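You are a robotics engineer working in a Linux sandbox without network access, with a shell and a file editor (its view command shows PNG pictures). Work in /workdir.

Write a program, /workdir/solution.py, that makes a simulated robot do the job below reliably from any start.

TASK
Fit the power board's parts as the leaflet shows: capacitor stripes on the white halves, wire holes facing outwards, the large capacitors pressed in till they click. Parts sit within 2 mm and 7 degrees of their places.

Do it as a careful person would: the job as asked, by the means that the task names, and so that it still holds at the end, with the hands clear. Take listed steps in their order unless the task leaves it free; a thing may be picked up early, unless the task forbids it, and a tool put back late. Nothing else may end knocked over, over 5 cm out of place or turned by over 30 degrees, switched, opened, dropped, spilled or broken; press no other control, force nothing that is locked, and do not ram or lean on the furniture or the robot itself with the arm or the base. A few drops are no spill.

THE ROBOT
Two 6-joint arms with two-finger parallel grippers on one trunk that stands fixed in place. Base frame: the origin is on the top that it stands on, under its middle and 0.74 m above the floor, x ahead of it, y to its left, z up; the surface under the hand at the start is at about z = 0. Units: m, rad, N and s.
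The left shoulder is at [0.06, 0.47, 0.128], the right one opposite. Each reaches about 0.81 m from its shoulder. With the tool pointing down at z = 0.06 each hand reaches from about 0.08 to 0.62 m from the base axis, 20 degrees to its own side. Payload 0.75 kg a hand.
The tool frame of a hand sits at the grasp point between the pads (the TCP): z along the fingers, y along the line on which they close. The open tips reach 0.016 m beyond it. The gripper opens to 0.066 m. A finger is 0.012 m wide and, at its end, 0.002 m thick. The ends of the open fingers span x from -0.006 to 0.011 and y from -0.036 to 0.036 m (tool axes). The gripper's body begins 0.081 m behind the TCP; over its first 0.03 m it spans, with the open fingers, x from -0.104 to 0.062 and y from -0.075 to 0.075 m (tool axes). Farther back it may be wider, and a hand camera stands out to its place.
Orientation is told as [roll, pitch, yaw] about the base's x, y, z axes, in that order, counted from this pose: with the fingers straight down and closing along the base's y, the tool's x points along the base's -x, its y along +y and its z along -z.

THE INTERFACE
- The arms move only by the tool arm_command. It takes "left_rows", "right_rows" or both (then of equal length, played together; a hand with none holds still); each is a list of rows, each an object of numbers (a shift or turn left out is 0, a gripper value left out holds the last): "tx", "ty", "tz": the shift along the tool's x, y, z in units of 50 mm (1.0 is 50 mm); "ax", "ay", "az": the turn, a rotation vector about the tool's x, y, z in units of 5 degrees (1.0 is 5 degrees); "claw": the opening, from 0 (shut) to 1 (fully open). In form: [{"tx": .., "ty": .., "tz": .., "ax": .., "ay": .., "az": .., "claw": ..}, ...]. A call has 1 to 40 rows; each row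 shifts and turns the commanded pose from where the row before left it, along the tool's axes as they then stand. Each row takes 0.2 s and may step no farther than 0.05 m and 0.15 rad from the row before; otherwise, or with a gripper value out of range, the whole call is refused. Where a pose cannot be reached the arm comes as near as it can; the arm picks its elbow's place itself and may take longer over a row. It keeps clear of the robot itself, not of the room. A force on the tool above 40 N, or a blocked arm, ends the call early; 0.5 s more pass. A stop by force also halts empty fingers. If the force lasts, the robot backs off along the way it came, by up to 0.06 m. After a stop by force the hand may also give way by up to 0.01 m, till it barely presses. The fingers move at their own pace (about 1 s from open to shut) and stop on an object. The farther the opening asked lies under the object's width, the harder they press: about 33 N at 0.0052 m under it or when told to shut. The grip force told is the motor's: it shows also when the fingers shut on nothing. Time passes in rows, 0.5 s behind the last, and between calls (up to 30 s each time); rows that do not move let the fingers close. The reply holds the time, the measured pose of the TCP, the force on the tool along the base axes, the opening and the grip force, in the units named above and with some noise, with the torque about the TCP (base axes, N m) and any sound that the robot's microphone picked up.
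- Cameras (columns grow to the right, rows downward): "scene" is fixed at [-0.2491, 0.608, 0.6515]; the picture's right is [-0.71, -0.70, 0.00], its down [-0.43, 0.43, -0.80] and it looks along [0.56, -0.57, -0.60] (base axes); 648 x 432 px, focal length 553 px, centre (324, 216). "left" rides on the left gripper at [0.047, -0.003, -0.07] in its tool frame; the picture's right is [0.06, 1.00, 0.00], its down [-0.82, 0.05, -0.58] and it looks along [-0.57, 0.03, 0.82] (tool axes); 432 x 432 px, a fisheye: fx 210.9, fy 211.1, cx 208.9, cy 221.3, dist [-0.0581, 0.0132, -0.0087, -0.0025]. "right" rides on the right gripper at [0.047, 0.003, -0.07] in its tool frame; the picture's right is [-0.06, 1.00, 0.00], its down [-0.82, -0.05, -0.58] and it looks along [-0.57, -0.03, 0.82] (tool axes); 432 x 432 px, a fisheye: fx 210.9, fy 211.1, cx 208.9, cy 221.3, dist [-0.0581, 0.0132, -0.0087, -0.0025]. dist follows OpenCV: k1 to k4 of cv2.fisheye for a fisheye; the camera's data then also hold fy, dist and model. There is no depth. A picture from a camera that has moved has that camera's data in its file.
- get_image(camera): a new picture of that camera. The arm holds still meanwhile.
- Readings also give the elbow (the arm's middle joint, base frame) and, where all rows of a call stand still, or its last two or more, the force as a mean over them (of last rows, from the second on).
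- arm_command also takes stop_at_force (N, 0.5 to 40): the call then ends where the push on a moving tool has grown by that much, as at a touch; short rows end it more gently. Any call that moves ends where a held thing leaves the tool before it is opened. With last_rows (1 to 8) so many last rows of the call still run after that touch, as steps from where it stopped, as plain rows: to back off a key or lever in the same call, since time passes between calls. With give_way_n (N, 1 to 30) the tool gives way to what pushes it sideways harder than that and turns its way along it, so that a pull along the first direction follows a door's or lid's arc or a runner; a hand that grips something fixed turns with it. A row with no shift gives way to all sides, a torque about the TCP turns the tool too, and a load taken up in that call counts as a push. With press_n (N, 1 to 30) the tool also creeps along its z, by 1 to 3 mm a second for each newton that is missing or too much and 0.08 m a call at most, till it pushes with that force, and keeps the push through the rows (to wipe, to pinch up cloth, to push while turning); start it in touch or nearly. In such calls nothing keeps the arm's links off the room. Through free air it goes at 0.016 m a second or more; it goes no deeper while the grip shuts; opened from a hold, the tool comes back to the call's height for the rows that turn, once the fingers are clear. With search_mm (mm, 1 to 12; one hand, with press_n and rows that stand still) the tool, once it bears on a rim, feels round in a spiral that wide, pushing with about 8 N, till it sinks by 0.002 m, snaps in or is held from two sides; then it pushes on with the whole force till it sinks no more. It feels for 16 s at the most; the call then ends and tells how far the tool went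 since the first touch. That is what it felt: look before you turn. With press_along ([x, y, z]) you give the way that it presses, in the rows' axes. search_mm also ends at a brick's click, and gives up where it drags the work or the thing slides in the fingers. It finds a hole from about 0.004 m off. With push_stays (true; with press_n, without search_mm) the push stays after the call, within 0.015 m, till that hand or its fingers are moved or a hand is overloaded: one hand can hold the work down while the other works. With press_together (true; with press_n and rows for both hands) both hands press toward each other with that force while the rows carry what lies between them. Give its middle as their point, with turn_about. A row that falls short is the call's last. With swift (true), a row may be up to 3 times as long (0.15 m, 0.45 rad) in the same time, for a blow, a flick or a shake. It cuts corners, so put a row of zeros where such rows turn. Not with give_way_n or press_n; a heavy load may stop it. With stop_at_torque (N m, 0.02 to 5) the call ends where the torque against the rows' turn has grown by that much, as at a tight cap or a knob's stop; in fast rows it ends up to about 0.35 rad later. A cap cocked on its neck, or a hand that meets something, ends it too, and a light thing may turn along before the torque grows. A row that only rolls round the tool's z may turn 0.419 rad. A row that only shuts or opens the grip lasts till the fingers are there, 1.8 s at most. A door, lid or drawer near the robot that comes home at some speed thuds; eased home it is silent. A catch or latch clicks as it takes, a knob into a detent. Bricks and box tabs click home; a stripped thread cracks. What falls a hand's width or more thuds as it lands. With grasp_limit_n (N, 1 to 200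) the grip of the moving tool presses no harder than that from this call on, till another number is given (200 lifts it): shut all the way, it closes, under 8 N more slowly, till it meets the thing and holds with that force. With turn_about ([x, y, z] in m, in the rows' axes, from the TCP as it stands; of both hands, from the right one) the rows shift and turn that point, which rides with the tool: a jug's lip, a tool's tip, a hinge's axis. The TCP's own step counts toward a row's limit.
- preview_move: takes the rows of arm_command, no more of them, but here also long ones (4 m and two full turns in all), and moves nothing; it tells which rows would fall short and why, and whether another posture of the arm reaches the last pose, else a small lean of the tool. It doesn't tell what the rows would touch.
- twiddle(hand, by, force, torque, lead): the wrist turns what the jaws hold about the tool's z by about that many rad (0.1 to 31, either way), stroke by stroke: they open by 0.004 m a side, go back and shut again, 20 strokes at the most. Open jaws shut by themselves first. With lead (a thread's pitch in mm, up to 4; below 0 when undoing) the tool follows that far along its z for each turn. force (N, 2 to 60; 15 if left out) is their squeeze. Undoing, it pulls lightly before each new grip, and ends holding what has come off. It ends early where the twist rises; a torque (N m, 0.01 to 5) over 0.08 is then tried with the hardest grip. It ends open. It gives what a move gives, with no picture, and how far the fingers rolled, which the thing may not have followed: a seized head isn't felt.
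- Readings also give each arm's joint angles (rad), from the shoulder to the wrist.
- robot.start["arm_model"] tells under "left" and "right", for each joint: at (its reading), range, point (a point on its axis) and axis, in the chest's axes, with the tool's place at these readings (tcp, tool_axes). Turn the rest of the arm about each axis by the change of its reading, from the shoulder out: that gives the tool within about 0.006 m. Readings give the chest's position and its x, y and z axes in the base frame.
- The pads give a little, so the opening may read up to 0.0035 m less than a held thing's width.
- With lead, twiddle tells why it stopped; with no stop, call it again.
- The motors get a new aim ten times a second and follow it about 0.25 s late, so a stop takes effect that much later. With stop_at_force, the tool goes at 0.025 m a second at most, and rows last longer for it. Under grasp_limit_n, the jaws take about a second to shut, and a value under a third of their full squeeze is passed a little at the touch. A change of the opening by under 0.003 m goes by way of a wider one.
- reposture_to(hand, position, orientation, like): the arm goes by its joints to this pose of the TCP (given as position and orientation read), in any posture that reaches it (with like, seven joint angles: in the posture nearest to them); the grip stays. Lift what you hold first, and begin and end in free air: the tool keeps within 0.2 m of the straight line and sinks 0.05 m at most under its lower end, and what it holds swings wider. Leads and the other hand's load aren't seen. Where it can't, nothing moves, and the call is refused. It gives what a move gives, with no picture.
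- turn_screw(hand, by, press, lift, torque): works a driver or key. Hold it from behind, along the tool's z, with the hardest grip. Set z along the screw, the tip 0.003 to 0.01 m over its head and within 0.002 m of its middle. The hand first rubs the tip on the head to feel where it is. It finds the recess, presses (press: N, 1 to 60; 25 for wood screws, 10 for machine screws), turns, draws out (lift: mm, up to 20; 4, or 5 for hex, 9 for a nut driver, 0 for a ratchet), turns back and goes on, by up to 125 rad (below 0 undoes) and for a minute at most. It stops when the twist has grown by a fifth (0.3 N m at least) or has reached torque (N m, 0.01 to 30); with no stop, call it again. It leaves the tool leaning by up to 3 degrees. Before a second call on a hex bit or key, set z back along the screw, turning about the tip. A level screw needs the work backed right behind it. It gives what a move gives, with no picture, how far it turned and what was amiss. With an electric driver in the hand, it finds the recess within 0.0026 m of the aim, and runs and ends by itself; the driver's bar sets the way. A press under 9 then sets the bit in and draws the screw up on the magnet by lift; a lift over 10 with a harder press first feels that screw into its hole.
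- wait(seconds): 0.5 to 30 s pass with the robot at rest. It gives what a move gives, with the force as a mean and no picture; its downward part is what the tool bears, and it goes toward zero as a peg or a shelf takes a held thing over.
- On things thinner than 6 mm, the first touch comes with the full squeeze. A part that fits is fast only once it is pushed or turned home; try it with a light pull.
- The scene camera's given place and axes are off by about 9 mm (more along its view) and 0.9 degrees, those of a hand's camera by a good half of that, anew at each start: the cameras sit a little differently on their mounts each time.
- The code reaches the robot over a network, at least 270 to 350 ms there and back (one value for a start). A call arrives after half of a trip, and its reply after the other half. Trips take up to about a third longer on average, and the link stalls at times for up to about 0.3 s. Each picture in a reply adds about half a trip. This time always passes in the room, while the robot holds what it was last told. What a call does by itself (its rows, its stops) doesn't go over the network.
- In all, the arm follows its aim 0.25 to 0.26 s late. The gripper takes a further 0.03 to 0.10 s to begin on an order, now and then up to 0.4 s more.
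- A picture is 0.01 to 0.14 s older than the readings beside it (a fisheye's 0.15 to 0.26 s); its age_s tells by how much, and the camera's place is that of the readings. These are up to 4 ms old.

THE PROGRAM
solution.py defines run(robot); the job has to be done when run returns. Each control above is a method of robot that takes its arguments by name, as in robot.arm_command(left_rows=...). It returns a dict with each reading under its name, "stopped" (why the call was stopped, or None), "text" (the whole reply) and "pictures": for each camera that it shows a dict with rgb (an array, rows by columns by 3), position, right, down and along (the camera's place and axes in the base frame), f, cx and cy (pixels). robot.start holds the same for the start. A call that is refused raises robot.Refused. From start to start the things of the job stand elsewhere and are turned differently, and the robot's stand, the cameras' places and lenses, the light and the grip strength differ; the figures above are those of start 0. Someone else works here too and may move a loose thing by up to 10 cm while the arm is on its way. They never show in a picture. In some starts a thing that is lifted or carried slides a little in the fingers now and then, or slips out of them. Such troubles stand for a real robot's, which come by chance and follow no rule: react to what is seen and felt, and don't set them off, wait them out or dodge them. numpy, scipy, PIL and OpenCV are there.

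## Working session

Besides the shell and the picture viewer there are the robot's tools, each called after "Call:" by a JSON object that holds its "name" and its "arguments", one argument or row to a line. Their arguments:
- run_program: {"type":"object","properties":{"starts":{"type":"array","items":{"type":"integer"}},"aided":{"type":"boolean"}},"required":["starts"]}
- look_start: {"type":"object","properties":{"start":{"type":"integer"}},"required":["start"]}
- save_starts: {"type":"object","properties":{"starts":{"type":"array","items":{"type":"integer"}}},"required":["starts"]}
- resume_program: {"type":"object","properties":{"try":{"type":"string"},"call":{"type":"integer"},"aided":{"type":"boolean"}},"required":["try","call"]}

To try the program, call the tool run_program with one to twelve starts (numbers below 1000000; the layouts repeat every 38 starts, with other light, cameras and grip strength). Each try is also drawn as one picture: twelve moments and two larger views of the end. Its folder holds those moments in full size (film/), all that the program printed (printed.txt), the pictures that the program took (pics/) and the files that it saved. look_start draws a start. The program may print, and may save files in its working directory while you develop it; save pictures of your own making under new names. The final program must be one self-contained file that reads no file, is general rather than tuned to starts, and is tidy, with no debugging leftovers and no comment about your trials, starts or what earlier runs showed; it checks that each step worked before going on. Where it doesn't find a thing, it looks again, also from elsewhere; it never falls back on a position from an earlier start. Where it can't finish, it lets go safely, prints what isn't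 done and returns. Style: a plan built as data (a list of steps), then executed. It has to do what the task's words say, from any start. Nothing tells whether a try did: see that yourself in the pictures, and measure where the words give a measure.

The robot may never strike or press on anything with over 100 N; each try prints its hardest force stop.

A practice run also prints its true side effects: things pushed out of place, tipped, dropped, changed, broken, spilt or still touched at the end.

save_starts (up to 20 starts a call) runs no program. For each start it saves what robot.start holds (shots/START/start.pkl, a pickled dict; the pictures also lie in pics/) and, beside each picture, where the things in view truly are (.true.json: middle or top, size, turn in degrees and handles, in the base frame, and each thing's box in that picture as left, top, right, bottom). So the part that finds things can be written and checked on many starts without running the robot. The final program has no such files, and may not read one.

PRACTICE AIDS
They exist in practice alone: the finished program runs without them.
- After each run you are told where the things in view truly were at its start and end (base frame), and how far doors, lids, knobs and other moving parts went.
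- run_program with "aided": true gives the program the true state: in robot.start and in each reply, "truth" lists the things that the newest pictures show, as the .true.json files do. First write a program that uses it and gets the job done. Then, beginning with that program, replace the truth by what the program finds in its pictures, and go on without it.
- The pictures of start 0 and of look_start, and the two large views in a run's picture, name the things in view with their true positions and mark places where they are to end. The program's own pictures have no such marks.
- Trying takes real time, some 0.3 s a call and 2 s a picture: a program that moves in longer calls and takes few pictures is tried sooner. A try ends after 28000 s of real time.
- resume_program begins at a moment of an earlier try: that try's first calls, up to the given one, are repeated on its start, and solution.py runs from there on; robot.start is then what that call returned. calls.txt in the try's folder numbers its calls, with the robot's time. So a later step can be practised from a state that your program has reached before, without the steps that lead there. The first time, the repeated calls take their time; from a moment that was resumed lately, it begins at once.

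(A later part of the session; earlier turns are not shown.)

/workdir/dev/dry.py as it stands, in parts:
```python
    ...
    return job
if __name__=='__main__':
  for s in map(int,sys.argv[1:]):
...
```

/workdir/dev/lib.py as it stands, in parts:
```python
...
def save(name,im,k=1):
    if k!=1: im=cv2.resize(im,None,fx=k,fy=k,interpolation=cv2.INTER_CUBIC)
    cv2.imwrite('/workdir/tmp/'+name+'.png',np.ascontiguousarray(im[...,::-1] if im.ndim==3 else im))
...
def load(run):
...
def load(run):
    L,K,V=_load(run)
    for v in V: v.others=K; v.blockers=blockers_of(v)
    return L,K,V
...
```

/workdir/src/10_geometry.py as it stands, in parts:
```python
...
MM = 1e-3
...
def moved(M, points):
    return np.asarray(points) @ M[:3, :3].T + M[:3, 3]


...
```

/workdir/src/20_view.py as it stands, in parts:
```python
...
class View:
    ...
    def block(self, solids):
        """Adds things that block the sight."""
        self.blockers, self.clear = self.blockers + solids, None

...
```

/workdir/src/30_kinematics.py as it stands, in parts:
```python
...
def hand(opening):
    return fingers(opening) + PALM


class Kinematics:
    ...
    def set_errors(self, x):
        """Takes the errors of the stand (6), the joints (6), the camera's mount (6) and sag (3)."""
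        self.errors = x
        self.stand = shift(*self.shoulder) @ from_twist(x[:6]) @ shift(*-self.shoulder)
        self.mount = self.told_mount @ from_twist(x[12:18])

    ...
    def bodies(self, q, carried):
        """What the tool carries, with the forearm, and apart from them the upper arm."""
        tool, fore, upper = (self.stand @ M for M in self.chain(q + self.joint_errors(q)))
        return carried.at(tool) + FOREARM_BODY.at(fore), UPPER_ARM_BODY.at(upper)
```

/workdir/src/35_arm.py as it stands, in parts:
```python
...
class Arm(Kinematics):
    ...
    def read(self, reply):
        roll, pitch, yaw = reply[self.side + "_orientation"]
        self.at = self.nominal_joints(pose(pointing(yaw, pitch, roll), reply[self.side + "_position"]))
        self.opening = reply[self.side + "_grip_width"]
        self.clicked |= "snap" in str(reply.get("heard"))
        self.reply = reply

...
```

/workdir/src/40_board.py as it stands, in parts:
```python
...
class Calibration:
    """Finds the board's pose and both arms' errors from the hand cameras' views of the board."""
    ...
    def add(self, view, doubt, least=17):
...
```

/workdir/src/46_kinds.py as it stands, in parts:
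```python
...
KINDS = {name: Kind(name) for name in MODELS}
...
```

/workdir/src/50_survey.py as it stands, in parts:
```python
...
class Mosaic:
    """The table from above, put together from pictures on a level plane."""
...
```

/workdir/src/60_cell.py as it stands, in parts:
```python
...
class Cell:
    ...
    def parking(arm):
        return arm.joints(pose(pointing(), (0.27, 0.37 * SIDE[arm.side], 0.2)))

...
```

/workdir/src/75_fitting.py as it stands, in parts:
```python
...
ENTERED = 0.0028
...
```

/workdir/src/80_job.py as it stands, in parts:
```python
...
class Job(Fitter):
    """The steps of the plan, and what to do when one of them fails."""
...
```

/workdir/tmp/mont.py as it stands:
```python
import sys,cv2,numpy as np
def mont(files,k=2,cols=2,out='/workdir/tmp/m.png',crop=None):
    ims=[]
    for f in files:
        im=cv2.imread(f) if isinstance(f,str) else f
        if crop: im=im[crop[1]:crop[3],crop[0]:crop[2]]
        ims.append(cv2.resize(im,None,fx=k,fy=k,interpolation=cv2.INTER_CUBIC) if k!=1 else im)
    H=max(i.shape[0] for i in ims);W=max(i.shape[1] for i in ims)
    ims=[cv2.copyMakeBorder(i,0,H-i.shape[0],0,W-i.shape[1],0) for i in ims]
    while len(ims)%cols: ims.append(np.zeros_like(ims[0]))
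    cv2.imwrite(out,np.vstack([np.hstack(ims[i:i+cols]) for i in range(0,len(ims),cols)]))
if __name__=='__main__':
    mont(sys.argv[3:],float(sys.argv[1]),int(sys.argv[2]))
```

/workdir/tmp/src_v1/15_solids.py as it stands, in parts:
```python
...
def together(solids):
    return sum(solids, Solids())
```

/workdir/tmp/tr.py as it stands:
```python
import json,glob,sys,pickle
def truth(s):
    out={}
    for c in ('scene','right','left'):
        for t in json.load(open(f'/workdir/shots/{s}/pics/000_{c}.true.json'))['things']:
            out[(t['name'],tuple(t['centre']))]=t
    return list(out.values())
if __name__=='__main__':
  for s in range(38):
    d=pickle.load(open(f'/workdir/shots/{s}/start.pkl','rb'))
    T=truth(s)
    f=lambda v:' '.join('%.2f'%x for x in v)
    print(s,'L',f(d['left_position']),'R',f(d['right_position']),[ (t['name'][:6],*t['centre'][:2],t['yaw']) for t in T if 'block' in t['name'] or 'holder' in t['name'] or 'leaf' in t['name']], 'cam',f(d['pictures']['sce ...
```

```bash
cd /workdir/runs; for s in 15 19 20 27 29 34 35; do echo "#### $s"; cut -c1-190 024_start$s/trace.txt | grep -v "^ *[0-9]* *board q\|slide 0\.\|^  \|^Trace"; done
```

```text
#### 15
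 115  calibrated 16 [  0.    0.  -89.6] [273.9 -21.5  22. ] cpu 9
 115  == find the parts cpu 9
 175  surveyed 12 blocks 2 cpu 53
 175  wedged
 175  == back cpu 53
 175  end cpu 53
#### 19
 113  calibrated 16 [  0.    0.  -89.6] [279.9 -72.9  22. ] cpu 9
 113  == find the parts cpu 9
 175  surveyed 14 blocks 2 cpu 52
 175  wedged buzzer [ 349. -239.   19.] t0 foot 6.1 large capacitor [239. 266.  33.] t0 foot 6.9
 175  == fit the buzzer at (82, 0) mm of the board cpu 52
 212  examined buzzer 0.48 -> buzzer [ 350. -239.   19.] t0 foot 6.2 0.54 true [ 344. -239.   17.] t0
 212  rocking r(0,60,h10) way 168 [46, -46] cpu 0.5
 223  spot 0.84 [-1.  0. -0.] [ 0.  -0.4  0. ]
 229  closed r(0,60,h10) width 16.6/17.6
 236  tip 46 True at 44 z7.6 w 0.3 0.6 1.1 1.9 2.4 2.9 F 6 8 13 23 24 27 M0.65
 243  free False 0.04 block [(8, 1), (13, 3)] opening 19.5 16.9
 257  tip -46 True at -42 z8.7 w 0.0 0.0 0.0 0.0 0.0 0.0 0.0 0.0 0.0 0.0 0.0 0.0 F 16 16 18 19 20 21 19 18 18 19 19 22 M0.39
 262  free True 0.96 block [(6, 0), (6, 0)] opening 16.6 16.6
 288  held 0.58 816 rival 816 [ -0.   0. 112.] [0.4 0.2 3.4] sway [ 0.7 -0.4  0.2]
 288  route r(0,180,h12) 0.0 cpu 0.2
 288  insert tilt 0
 305   peck aim [ 0. -0.] hover [ 0.1 -0.2  0. ] [0.6 0.  3.5] end [0.6 0.6 0.1] [-0.5  0.8 -5.1] F3
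 306   bear 7 [0.5 0.5 0.1] [-0.4  0.5  0.5] F10
 316  seat buzzer 2 0.78 [-0.5 -0.6 -0. ] [-0.1 -0.1 -0.1] true [ 2.  -0.6] z+0.2 yaw 1 tilt 0
 316  == fit the large capacitor at (-16, 40) mm of the board cpu 59
 326  examined large capacitor 0.27 -> large capacitor [240. 266.  33.] t1 foot 7.5 0.45 true [237. 267.  30.] t0
 326  rocking l(15,0,h20) way 108 [-46, 46] cpu 0.3
 334  spot 0.66 [-0. -0.  1.] [-0.7  0.2  0.4]
 340  closed l(15,0,h20) width 23.7/24.8
 347  tip -46 True at -44 z3.7 w 0.2 1.5 2.8 3.1 0.2 0.2 F 11 10 12 11 14 17 M0.77
 351  free True 0.88 block [(6, 0), (6, 0)] opening 23.9 23.9
 380  held 0.69 2623  [3. 6. 1.] [ 1.6 -0.1 -3.3] sway [-1.1  1.8  0.8]
 380  route l(9,180,h17) r(90,90,h5) l(15,0,h15) 7.0 cpu 0.7
 397  spot 0.74 [0. 1. 1.] [ 1.4 -2.4  0.2]
 402  closed r(90,90,h5) width 23.7/24.8
 406  route r(90,0,h5) l(15,90,h15) 4.8 cpu 0.3
 423  spot 0.67 [-1. -1. -1.] [-0.7  1.8  1.3]
 428  closed l(15,90,h15) width 23.7/24.8
 431  route l(15,180,h14) 0.0 cpu 0.0
 458  held 0.66 2582  [1. 1. 1.] [ 0.5 -0.4  0.2] sway [-1.2  1.7  0.4]
 458  route l(16,0,h15) 0.0 cpu 0.0
 458  insert tilt 16
 484   bear 9 [ 0.3  0.6 -0.6] [-1.6 -0.3 -2.5] F10
 484   peck aim [0. 0.] hover [-0.1  0.2  0.1] [-0.5 -0.2  2.4] end [ 0.3  0.6 -0.6] [-1.6 -0.3 -2.5] F10
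 492   bear 9 [ 0.2  0.2 -0.2] [1.2 1.  1. ] F15
 492   peck aim [0.3 0. ] hover [-0.1 -0.5  0.1] [1.5 0.9 9.1] end [ 0.2  0.2 -0.2] [1.2 1.  1. ] F15
 499   bear 9 [ 0.7  0.7 -0.2] [ 0.2 -0.3  1. ] F12
 499   peck aim [0. 0.] hover [ 0.4 -0.1  0.3] [0.1 0.6 8. ] end [ 0.7  0.7 -0.2] [ 0.2 -0.3  1. ] F12
 509   bear 9 [ 0.5 -0.  -0.2] [2.  0.9 0.6] F15
 509   peck aim [-0.3  0.5] hover [ 0.5 -0.3  0.2] [1.  1.8 7.9] end [ 0.5 -0.  -0.2] [2.  0.9 0.6] F15
 516   bear 9 [ 0.6  0.2 -0. ] [-0.5  2.6  0.7] F15
 516   peck aim [-0.3  0.5] hover [0.2 0.2 0.3] [-1.5  2.2  2.9] end [ 0.6  0.2 -0. ] [-0.5  2.6  0.7] F15
 524   bear 9 [0.3 0.4 0. ] [0.7 1.6 0.7] F15
 524   peck aim [-0.3  0.5] hover [ 0.2 -0.2  0.2] [1.  1.7 8.5] end [0.3 0.4 0. ] [0.7 1.6 0.7] F15
 533   bear 9 [ 0.5  0.1 -0.6] [1.  0.5 0.7] F14
 533   peck aim [-0.5  0.3] hover [ 0.2 -0.4 -0.4] [1.  0.6 3.9] end [ 0.5  0.1 -0.6] [1.  0.5 0.7] F14
 538   bear 9 [ 0.   0.2 -0.4] [ 0.6 -0.3  0.6] F16
 538   peck aim [-0.5  0.3] hover [-0.4 -0.  -0.1] [-0.2  0.4  2.7] end [ 0.   0.2 -0.4] [ 0.6 -0.3  0.6] F16
 543   HEARD snap
 543   bear 9 [ 0.1  0.8 -0.8] [-1.4 -0.2 -4.8] F8
 543   peck aim [-0.7  0.5] hover [ 0.1 -0.1 -0.1] [0.4 0.7 5.6] end [ 0.1  0.8 -0.8] [-1.4 -0.2 -4.8] F8
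 545   bear 10 [ 0.6  0.9 -1. ] [-1.3 -0.2  0.8] F16
 560  seat large capacitor 2 0.66 [-0.5  0.6  0.2] [-0.6  0.5  1.2] true [2.3 0.1] z+1.1 yaw -0 tilt 1
 567  seat large capacitor 4 0.56 [-0.4  0.3  0. ] [-0.8  0.3  0.7] true [2.3 0.1] z+1.1 yaw -0 tilt 1
 567  == back cpu 71
 571  end cpu 71
#### 20
 111  calibrated 16 [  0.    0.  -90.6] [226.1  77.5  22. ] cpu 9
 111  == find the parts cpu 9
 170  surveyed 16 blocks 2 cpu 64
 170  wedged buzzer [ 279. -106.   19.] t0 foot 5.8 large capacitor [371. 360.  32.] t1 foot 6.2
 170  == fit the buzzer at (82, 0) mm of the board cpu 64
 207  examined buzzer 0.46 -> buzzer [ 279. -105.   18.] t1 foot 5.5 0.73 true [ 281. -104.   16.] t0
 207  rocking r(0,90,h10) way 176 [-46, 46] cpu 0.6
 218  spot 0.80 [-1.  1. -0.] [ 0.1  0.  -0.5]
 227  closed r(0,90,h10) width 17.2/17.6
 234  tip -46 True at -42 z6.4 w 0.2 0.3 0.6 0.6 0.0 -0.3 F 15 16 18 20 23 24 M0.58
 241  free False 0.53 block [(9, 2), (6, 0)] opening 16.9 17.0
 255  tip 46 True at 43 z7.1 w -0.6 -0.6 -0.6 -0.7 -0.7 -0.7 -0.7 -0.7 -0.7 -0.7 -0.7 -0.7 F 13 13 11 10 9 9 9 10 19 19 22 24 M0.35
 259  free True 0.96 block [(6, 0), (6, 0)] opening 16.5 16.5
 294  held 0.66 851 rival 850 [   2.    3. -145.] [0.1 0.3 1. ] sway [ 0.4  0.9 -0.1]
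 294  route r(2,180,h10) 0.0 cpu 0.2
 294  insert tilt 2
 313   peck aim [0. 0.] hover [-0.1 -0.  -0.1] [ 0.9 -0.6  3.9] end [ 0.3  0.6 -0.3] [-0.5 -0.1 -6.1] F4
 314   bear 7 [ 0.3  0.6 -0.3] [-0.3 -0.1 -0.2] F13
 324  seat buzzer 2 0.77 [ 0.4  0.3 -0. ] [ 0.2 -0.1 -0.6] true [2.  0.7] z+0.2 yaw 1 tilt 0
 324  == fit the large capacitor at (-16, 40) mm of the board cpu 71
 331  examined large capacitor 0.26 -> large capacitor [371. 360.  32.] t0 foot 6.1 0.47 true [367. 362.  29.] t0
 331  rocking l(15,30,h20) way 80 [-46, 46] cpu 0.4
 339  spot 0.64 [ 0.  1. -0.] [-0.8  0.2  0. ]
 346  closed l(15,30,h20) width 23.7/24.8
 353  tip -46 True at -43 z4.5 w 0.5 1.4 2.3 2.6 1.3 0.1 F 8 7 11 12 17 20 M1.12
 358  free True 0.86 block [(6, 0), (6, 0)] opening 23.8 23.8
 397  held 0.65 2433 rival 2115 [ 3. -7.  2.] [-0.4  0.3 -4.4] sway [0.5 1.6 1.4]
 397  route l(8,0,h15) 0.0 cpu 0.4
 397  insert tilt 8
 418   bear 9 [-0.1  0.3 -0.1] [-0.5 -0.2 -1.6] F10
 418   peck aim [0. 0.] hover [-0.  -0.1 -0. ] [ 0.4 -0.1  3.6] end [-0.1  0.3 -0.1] [-0.5 -0.2 -1.6] F10
 426   bear 9 [-0.4  0.3 -0.1] [ 0.6  0.1 -3.2] F8
 426   peck aim [0.5 0.2] hover [ 0.3 -0.6 -0.1] [2.7 1.8 7.5] end [-0.4  0.3 -0.1] [ 0.6  0.1 -3.2] F8
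 427   HEARD snap
 427   bear 10 [-0.5  0.4 -0.1] [0.3 0.1 1.5] F15
 438  seat large capacitor 2 0.53 [-0.8  0.8 -0.1] [-0.2  0.5  1. ] true [ 1.6 -0.1] z+1.1 yaw 1 tilt 1
 438  == back cpu 77
 452  end cpu 78
#### 27
 112  calibrated 16 [  0.    0.  -89.5] [221.2 -70.3  22. ] cpu 8
 112  == find the parts cpu 8
 172  surveyed 15 blocks 2 cpu 63
 172  wedged
 172  == back cpu 63
 172  end cpu 63
#### 29
 117  calibrated 16 [  0.    0.  -89.7] [268.8  29.6  22. ] cpu 8
 117  == find the parts cpu 8
 182  surveyed 11 blocks 1 cpu 43
 182  wedged
 182  == back cpu 43
 182  end cpu 43
#### 34
 114  calibrated 16 [  0.    0.  -90.1] [223.2 -71.3  22. ] cpu 9
 114  == find the parts cpu 9
 178  surveyed 15 blocks 2 cpu 39
 178  wedged large capacitor [362. 267.  33.] t0 foot 6.7
 178  == fit the large capacitor at (-16, 40) mm of the board cpu 39
 214  examined large capacitor 0.35 -> large capacitor [362. 266.  33.] t0 foot 6.9 0.44 true [364. 265.  30.] t0
 214  rocking l(15,30,h20) way 65 [-46, 46] cpu 0.4
 224  spot 0.70 [0. 1. 0.] [-0.7  0.3  0.3]
 229  closed l(15,30,h20) width 23.7/24.8
 237  tip -46 True at -43 z2.9 w 0.0 0.7 1.8 2.6 1.8 0.0 F 10 10 12 13 17 21 M0.91
 242  free True 0.78 block [(6, 0), (6, 0)] opening 23.7 23.7
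 274  held 0.67 2448  [ 3. -7.  4.] [-1.3  0.  -3.7] sway [-1.   1.5  0.6]
 274  route l(8,0,h16) 0.0 cpu 0.4
 274  insert tilt 8
 293   bear 9 [ 0.3 -0.3  0. ] [ 0.8 -0.2  0.6] F15
 293   peck aim [0. 0.] hover [ 0.3 -0.   0. ] [ 0.4 -0.1  1.6] end [ 0.3 -0.3  0. ] [ 0.8 -0.2  0.6] F15
 300   bear 9 [ 0.4 -0.5  0. ] [0.2 1.1 0.5] F15
 300   peck aim [-0.5  0. ] hover [ 0.3 -0.7 -0. ] [0.9 0.6 9.5] end [ 0.4 -0.5  0. ] [0.2 1.1 0.5] F15
 306   HEARD snap
 306   bear 9 [0.  0.9 0.1] [-1.5 -0.5 -4.7] F9
 306   peck aim [-0.5 -0.2] hover [0.1 0.2 0.1] [ 0.2 -0.3  3. ] end [0.  0.9 0.1] [-1.5 -0.5 -4.7] F9
 308   bear 10 [0.  0.8 0.2] [-1.5 -0.5  0.5] F16
 322  seat large capacitor 2 0.56 [ 0.7  0.3 -0.5] [-0.7  0.2  1.2] true [ 2. -0.] z+1.1 yaw 0 tilt 1
 322  == back cpu 48
 327  end cpu 48
#### 35
 116  calibrated 16 [  0.    0.  -90.6] [267.2  25.5  22. ] cpu 9
 116  == find the parts cpu 9
 179  surveyed 16 blocks 2 cpu 78
 179  wedged
 179  == back cpu 78
 179  end cpu 78
```

```bash
cd /workdir/dev
python - <<'E'
from lib import *
L=pickle.load(open('/workdir/runs/024_start0/log.pkl','rb'))
for e in L['log'][-6:]:
    r=e['rep']
    if 'left_position' in r: print(r['clock'],r['left_position'],r['left_orientation'],r['left_joint angles'],len(e['args'].get('left_rows',[])))
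for s in (2,5,6,15,27,29,34,35):
    L=pickle.load(open(f'/workdir/runs/024_start{s}/log.pkl','rb'))
    sc=[k for k in L['extra']['kept'] if k[0]=='scene'][0][2]
    found=[(n,moved(P,KINDS[n].middle),o,P) for n,P,o in sc['parts']]; used=set()
    print('start',s)
    for t in truth(s):
        if t['name'] in KINDS:
            c=np.array(t['centre']); i=min(range(len(found)),key=lambda i:np.linalg.norm((found[i][1]-c)[:2])); n,p,o,P=found[i]; d=np.linalg.norm((p-c)[:2])
            if d<0.02: used.add(i)
            if d>0.02 or n!=t['name'] or o[n]<0.25 or t['foot_top_z'][0]>0.003: print('  ',t['name'],t['centre'],t['tilt'],'->',(n,(p/MM).round(),'%.2f'%o[n],'%.2f'%o.get(t['name'],-1)) if d<0.02 else 'MISSED')
    print('   extra',[(n,(p/MM).round().tolist(),round(o[n],2)) for i,(n,p,o,P) in enumerate(found) if i not in used])
    F=sc['fixtures']; print('   blocks',[(c[:8,:2].mean(0).round(3).tolist(),np.ptp(c[:,:2],axis=0).round(3).tolist()) for c in F[3:] if abs(c[:,2].max()-0.012)<1e-4])
E
```

```text
538.8 [0.309, -0.0489, 0.0618] [0.012, -0.011, -2.861] [1.119, 0.911, 0.0, 0.672, 0.01, 1.548, -1.742] 4
540.1 [0.3087, -0.0494, 0.052] [-0.004, -0.019, -2.857] [1.119, 0.939, 0.0, 0.651, 0.017, 1.559, -1.74] 2
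541.5 [0.3088, -0.0496, 0.052] [-0.011, -0.023, -2.859] [1.117, 0.951, 0.0, 0.627, 0.019, 1.578, -1.742] 3
543.0 [0.3092, -0.0497, 0.0523] [-0.019, -0.026, -2.859] [1.117, 0.969, 0.0, 0.593, 0.021, 1.604, -1.744] 3
544.2 [0.3103, -0.0517, 0.055] [-0.007, -0.023, -2.859] [1.117, 0.967, 0.0, 0.586, 0.021, 1.599, -1.744] 1
545.8 [0.3125, -0.0537, 0.0987] [0.003, -0.017, -2.868] [1.115, 1.079, 0.0, 0.218, 0.017, 1.845, -1.747] 4
start 2
   small capacitor [0.217, 0.246, 0.023] 0 -> MISSED
   power relay [0.212, 0.34, 0.022] 0 -> ('power relay', array([211., 341.,  25.]), '0.32', '0.32')
   extra [('heat sink', [203.0, 32.0, 18.0], np.float64(0.22))]
   blocks [([0.329, -0.215], [0.22, 0.062]), ([0.332, 0.257], [0.247, 0.207]), ([0.32, -0.36], [0.227, 0.142])]
start 5
   small capacitor [0.248, 0.321, 0.023] 0 -> MISSED
   power relay [0.316, -0.234, 0.023] 1 -> ('power relay', array([ 315., -231.,   25.]), '0.27', '0.27')
   extra [('power relay', [247.0, -252.0, 10.0], np.float64(0.08))]
   blocks [([0.364, -0.238], [0.221, 0.066]), ([0.328, 0.26], [0.247, 0.207]), ([0.322, -0.359], [0.231, 0.145])]
start 6
   buzzer [0.342, -0.271, 0.016] 0 -> ('buzzer', array([ 346., -268.,   19.]), '0.49', '0.49')
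   film capacitor [0.455, 0.29, 0.019] 2 -> ('film capacitor', array([457., 293.,  21.]), '0.47', '0.47')
   small capacitor [0.282, 0.219, 0.022] 0 -> ('small capacitor', array([283., 220.,  24.]), '0.10', '0.10')
   power relay [0.427, 0.038, 0.016] 0 -> ('power relay', array([430.,  40.,  18.]), '0.25', '0.25')
   large capacitor [0.389, 0.214, 0.03] 0 -> ('large capacitor', array([391., 216.,  33.]), '0.14', '0.14')
   extra [('heat sink', [207.0, 10.0, 17.0], np.float64(0.45)), ('heat sink', [523.0, -203.0, 17.0], np.float64(0.2)), ('large capacitor', [233.0, 48.0, 12.0], np.float64(0.18)), ('power relay', [509.0, -409.0, 13.0], np.float64(0.17))]
   blocks [([0.337, 0.221], [0.247, 0.209]), ([0.323, -0.282], [0.227, 0.086]), ([0.325, -0.41], [0.227, 0.142])]
start 15
   small capacitor [0.418, 0.25, 0.022] 0 -> MISSED
   power relay [0.078, 0.336, 0.016] 0 -> MISSED
   extra [('large capacitor', [569.0, 269.0, 12.0], np.float64(0.56))]
   blocks [([0.331, -0.214], [0.221, 0.066]), ([0.33, 0.259], [0.247, 0.209]), ([0.322, -0.36], [0.227, 0.142])]
start 27
   power relay [0.066, 0.353, 0.016] 0 -> MISSED
   transformer [0.153, 0.206, 0.023] 3 -> ('transformer', array([146., 207.,  26.]), '0.36', '0.36')
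   extra [('heat sink', [542.0, -188.0, 16.0], np.float64(0.32)), ('heat sink', [191.0, 49.0, 14.0], np.float64(0.21))]
   blocks [([0.296, -0.256], [0.221, 0.068]), ([0.276, 0.211], [0.25, 0.211]), ([0.271, -0.409], [0.233, 0.147])]
start 29
   film capacitor [0.157, 0.35, 0.006] 90 -> ('film capacitor', array([149., 349.,   5.]), '0.25', '0.25')
   screw terminal [0.379, 0.069, 0.006] 90 -> MISSED
   screw terminal [0.209, 0.244, 0.019] 0 -> ('screw terminal', array([202., 245.,  21.]), '0.38', '0.38')
   power relay [0.418, -0.052, 0.016] 0 -> ('power relay', array([412., -50.,  18.]), '0.18', '0.18')
   power relay [0.065, 0.181, 0.016] 0 -> MISSED
   power relay [0.429, 0.028, 0.016] 0 -> MISSED
   transformer [0.31, 0.375, 0.023] 0 -> ('transformer', array([302., 377.,  25.]), '0.32', '0.32')
   large capacitor [0.393, 0.134, 0.013] 90 -> MISSED
   large capacitor [0.293, 0.487, 0.013] 90 -> ('large capacitor', array([282., 486.,  12.]), '0.21', '0.21')
   extra [('buzzer', [191.0, 10.0, 31.0], np.float64(0.07))]
   blocks [([0.326, -0.163], [0.22, 0.062]), ([0.404, 0.104], [0.115, 0.134]), ([0.316, -0.31], [0.229, 0.142])]
start 34
   power relay [0.126, -0.298, 0.021] 4 -> ('power relay', array([ 124., -297.,   24.]), '0.40', '0.40')
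   large capacitor [0.364, 0.265, 0.03] 0 -> ('large capacitor', array([362., 267.,  33.]), '0.35', '0.35')
   extra [('small capacitor', [16.0, -81.0, 8.0], np.float64(0.52)), ('power relay', [455.0, -410.0, 8.0], np.float64(0.32))]
   blocks [([0.28, 0.21], [0.247, 0.207]), ([0.251, -0.277], [0.228, 0.095]), ([0.27, -0.41], [0.227, 0.142])]
start 35
   heat sink [0.405, -0.184, 0.028] 0 -> ('heat sink', array([ 394., -188.,   30.]), '0.38', '0.38')
   extra [('heat sink', [540.0, -193.0, 26.0], np.float64(0.16)), ('power relay', [161.0, -168.0, 14.0], np.float64(0.13))]
   blocks [([0.328, 0.304], [0.247, 0.21]), ([0.277, -0.177], [0.22, 0.069]), ([0.31, -0.315], [0.227, 0.142])]
```

```bash
cd /workdir/dev; cat > sv.py <<'E'
from lib import *
class Fake:
    class Refused(Exception): pass
    def __init__(s,start): s.start=start
    def reposture_to(s,**k): raise s.Refused()
def survey_views(run):
    L,K,V=load(run); job=Job(Fake(L['start']))
    for a in job.arms: a.set_errors(L['extra']['errors'][a.side]); a.at=job.parking(a)
    job.calibration=Calibration(job.arms,L['extra']['board'])
    end=[c for w,c,_ in L['extra']['kept'] if w=='scene'][0]
    views=[v for v in V if v.arm is not None and v.call<=end][-20:]
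    for v in views:
        other=job.arms[v.name=='left']; v.block(together(other.bodies(other.at,hand(0.066))))
    return L,job,views
def mosaic_rgb(views,h=0.012):
    m=Mosaic(views,h); t=m.tint; g=t[...,0]-(t[...,1]+t[...,2])/3
    return m,np.clip(np.exp(np.stack([g+t[...,1],g,g+t[...,2]],-1))*150-10,0,255).astype(np.uint8)[::-1,::-1]
if __name__=='__main__':
    ims=[mosaic_rgb(survey_views(r)[2])[1] for r in sys.argv[1:]]
    save('m',np.vstack(ims),2)
E
python sv.py 024_start29 024_start15
```

```text
(no output)
```

View /workdir/tmp/m.png

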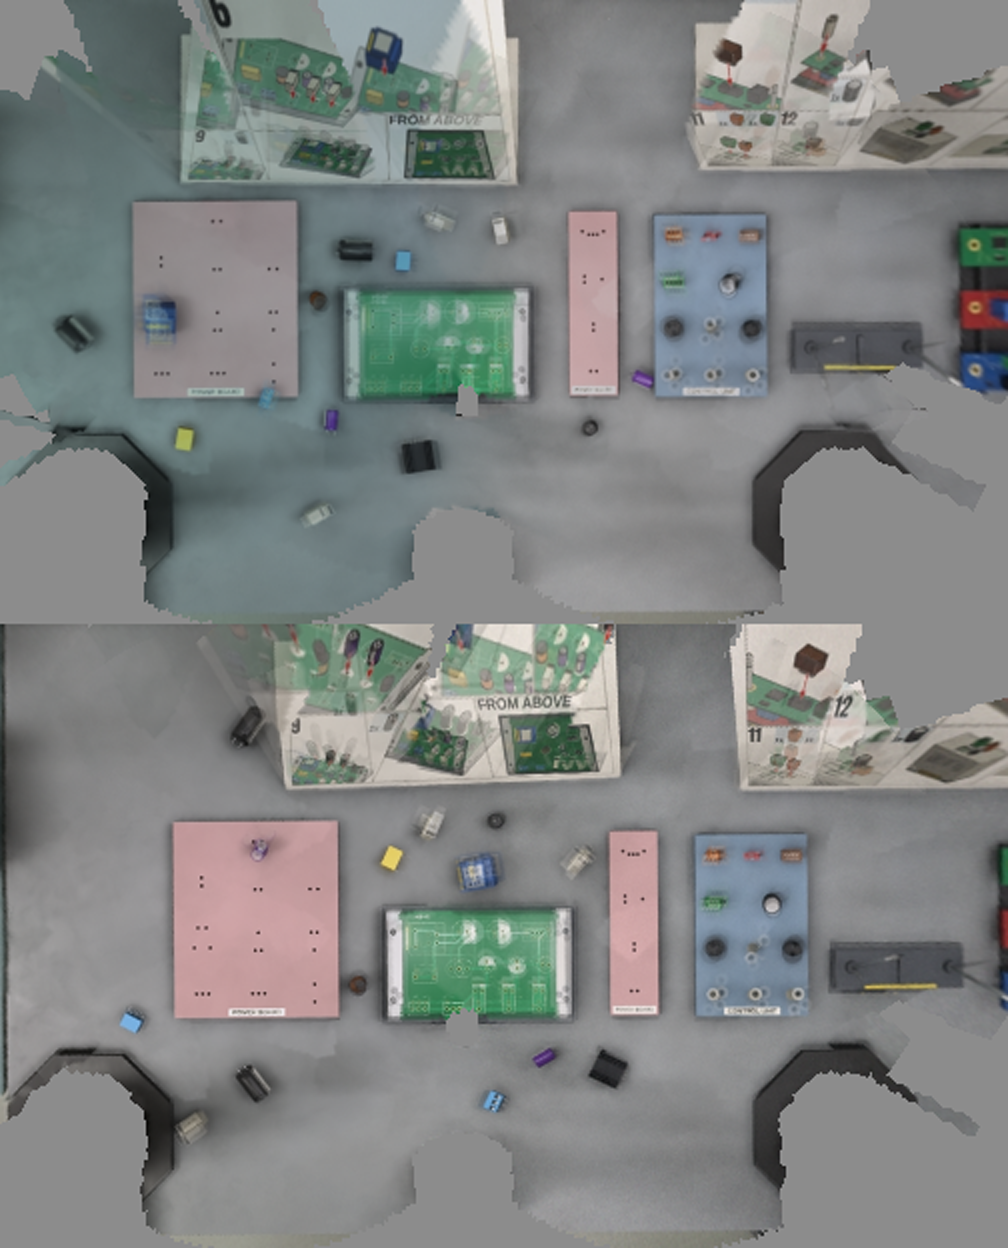

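```bash
cd /workdir/dev; cat > g1.py <<'E'
from lib import *
def mode(rgb):
    p=np.log(rgb[::3,::3].reshape(-1,3)+1.0); p=p[p[:,1]>np.log(60)]; c=p[:,[0,2]]-p[:,1:2]
    H,xs,ys=np.histogram2d(*c.T,bins=60,range=[[-.6,.6]]*2); H=cv2.GaussianBlur(H,(0,0),1.5); i,j=np.unravel_index(H.argmax(),H.shape)
    m=np.array([xs[i],ys[j]])+0.01; near=abs(c-m).max(1)<0.06
    return np.median(c[near],0),np.exp(np.median(p[near,1])),near.mean()
for s in range(38):
    d=pickle.load(open(f'/workdir/shots/{s}/start.pkl','rb'))
    print(s,*['%s %3.0f %.2f |'%((m[0]).round(2),m[1],m[2]) for m in (mode(np.array(d['pictures'][c]['rgb'])) for c in ('left','right','scene'))])
L,K,V=load('024_start29')
for v in V:
    if v.name=='left': m=mode(v.rgb); print(m[0].round(2),round(m[1]),round(m[2],2),v.grey)
E
python g1.py
```

```text
0 [ 0.05 -0.06] 145 0.72 | [-0.04  0.01] 158 0.65 | [-0.03 -0.04] 140 0.72 |
1 [-0.01 -0.08] 172 0.73 | [-0.04 -0.05] 126 0.76 | [-0.02 -0.09] 151 0.80 |
2 [-0.02 -0.05] 133 0.68 | [ 0.04 -0.07] 135 0.67 | [ 0.   -0.03] 127 0.66 |
3 [-0.03 -0.05] 159 0.70 | [-0.02 -0.01] 161 0.63 | [-0.02 -0.06] 161 0.59 |
4 [ 0.   -0.09] 146 0.66 | [-0.05 -0.04] 144 0.68 | [ 0.02 -0.15] 194 0.58 |
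5 [-0.04 -0.02] 170 0.65 | [-0.01 -0.03] 164 0.71 | [-0.03 -0.02] 144 0.54 |
6 [ 0.04 -0.13] 145 0.71 | [ 0.   -0.08] 135 0.62 | [ 0.03 -0.13] 131 0.73 |
7 [-0.07  0.04] 141 0.65 | [-0.05  0.02] 123 0.64 | [-0.05  0.01] 136 0.68 |
8 [-0.03 -0.05] 134 0.69 | [-0.01 -0.06] 139 0.62 | [ 0.03 -0.13] 122 0.62 |
9 [-0.01 -0.07] 147 0.70 | [-0.1  0. ] 157 0.59 | [ 0.01 -0.09] 143 0.56 |
10 [-0.03 -0.02] 152 0.70 | [ 0.   -0.04] 134 0.64 | [-0.03 -0.09] 151 0.67 |
11 [-0.01 -0.04] 155 0.72 | [-0.03 -0.03] 172 0.62 | [-0.02 -0.03] 126 0.66 |
12 [-0.08 -0.01] 139 0.68 | [-0.06  0.01] 132 0.72 | [-0.03 -0.05] 133 0.61 |
13 [ 0.05 -0.1 ] 163 0.70 | [ 0.01 -0.06] 123 0.62 | [-0.01 -0.04] 158 0.58 |
14 [ 0.   -0.04] 147 0.72 | [ 0.03 -0.04] 149 0.73 | [ 0.01 -0.09] 120 0.73 |
15 [-0.01 -0.06] 152 0.64 | [-0.03  0.01] 156 0.60 | [-0.02 -0.09] 139 0.65 |
16 [-0.06 -0.01] 133 0.68 | [-0.02 -0.04] 137 0.62 | [-0.01 -0.01] 119 0.58 |
17 [-0.06 -0.05] 152 0.70 | [ 0.02 -0.07] 144 0.60 | [-0.05 -0.01] 123 0.61 |
18 [-0.03 -0.06] 166 0.61 | [-0.05  0.  ] 145 0.46 | [-0.03 -0.07] 137 0.55 |
19 [ 0.02 -0.13] 129 0.71 | [ 0.03 -0.06] 143 0.59 | [ 0.   -0.13] 137 0.69 |
20 [ 0.01 -0.1 ] 149 0.67 | [-0.01 -0.05] 148 0.61 | [ 0.   -0.11] 148 0.60 |
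21 [ 0.   -0.07] 148 0.72 | [ 0.   -0.03] 184 0.65 | [ 0.   -0.11] 163 0.68 |
22 [ 0.01 -0.07] 150 0.73 | [-0.01 -0.03] 138 0.72 | [-0.02 -0.05] 146 0.82 |
23 [ 0.   -0.06] 144 0.69 | [-0.02 -0.01] 170 0.60 | [ 0.01 -0.09] 136 0.71 |
24 [-0.09  0.01] 160 0.67 | [-0.09  0.02] 163 0.56 | [-0.09  0.01] 164 0.73 |
25 [ 0.04 -0.09] 174 0.67 | [ 0.05 -0.09] 151 0.73 | [ 0.02 -0.1 ] 169 0.77 |
26 [ 0.03 -0.07] 151 0.74 | [ 0.04 -0.09] 132 0.61 | [-0.02 -0.04] 114 0.58 |
27 [-0.03 -0.03] 179 0.66 | [-0.01 -0.03] 186 0.78 | [-0.05 -0.02] 171 0.70 |
28 [-0.01 -0.07] 138 0.74 | [ 0.   -0.07] 126 0.71 | [-0.04 -0.03] 129 0.71 |
29 [-0.12  0.03] 182 0.69 | [-0.01 -0.02] 175 0.65 | [-0.07  0.01] 168 0.67 |
30 [-0.02 -0.03] 138 0.64 | [ 0.   -0.07] 137 0.61 | [-0.01 -0.09] 124 0.75 |
31 [-0.06 -0.01] 134 0.64 | [ 0.   -0.01] 152 0.61 | [-0.05 -0.02] 135 0.71 |
32 [-0.08  0.02] 130 0.72 | [-0.07  0.02] 156 0.63 | [-0.08  0.03] 126 0.61 |
33 [-0.04 -0.01] 123 0.68 | [0.01 0.02] 128 0.60 | [ 0.01 -0.07] 120 0.63 |
34 [-0.01 -0.09] 153 0.75 | [-0.09  0.01] 169 0.59 | [-0.04 -0.03] 147 0.60 |
35 [0.03 0.  ] 145 0.66 | [ 0.06 -0.09] 151 0.54 | [ 0.01 -0.11] 142 0.69 |
36 [ 0.02 -0.08] 138 0.70 | [ 0.02 -0.09] 153 0.77 | [ 0.01 -0.13] 119 0.67 |
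37 [ 0.   -0.02] 231 0.72 | [ 0.03 -0.04] 156 0.58 | [ 0.03 -0.05] 141 0.69 |
[-0.13  0.05] 177 0.58 [212. 202. 211.]
[-0.13  0.05] 183 0.55 [215. 200. 210.]
[-0.13  0.05] 175 0.58 [166. 181. 181.]
[-0.13  0.05] 166 0.56 [220. 207. 216.]
[-0.12  0.05] 180 0.58 [198. 212. 216.]
[-0.13  0.06] 197 0.57 [228. 232. 240.]
[-0.13  0.06] 183 0.56 [216. 198. 208.]
[-0.13  0.05] 175 0.55 [209. 205. 214.]
[-0.12  0.05] 172 0.6 [203.  197.  201.5]
[-0.11  0.03] 183 0.61 [204. 206. 205.]
[-0.11  0.  ] 191 0.62 [214. 217. 223.]
[-0.12  0.03] 162 0.62 [200. 195. 202.]
[-0.12  0.04] 167 0.55 [211. 197. 206.]
[-0.12  0.04] 173 0.52 [205. 193. 201.]
[-0.13  0.04] 173 0.56 [204. 196. 203.]
[-0.13  0.05] 173 0.59 [199. 187. 195.]
[-0.13  0.05] 182 0.67 [201.5 202.  209.5]
[-0.13  0.05] 176 0.72 [221. 221. 228.]
```

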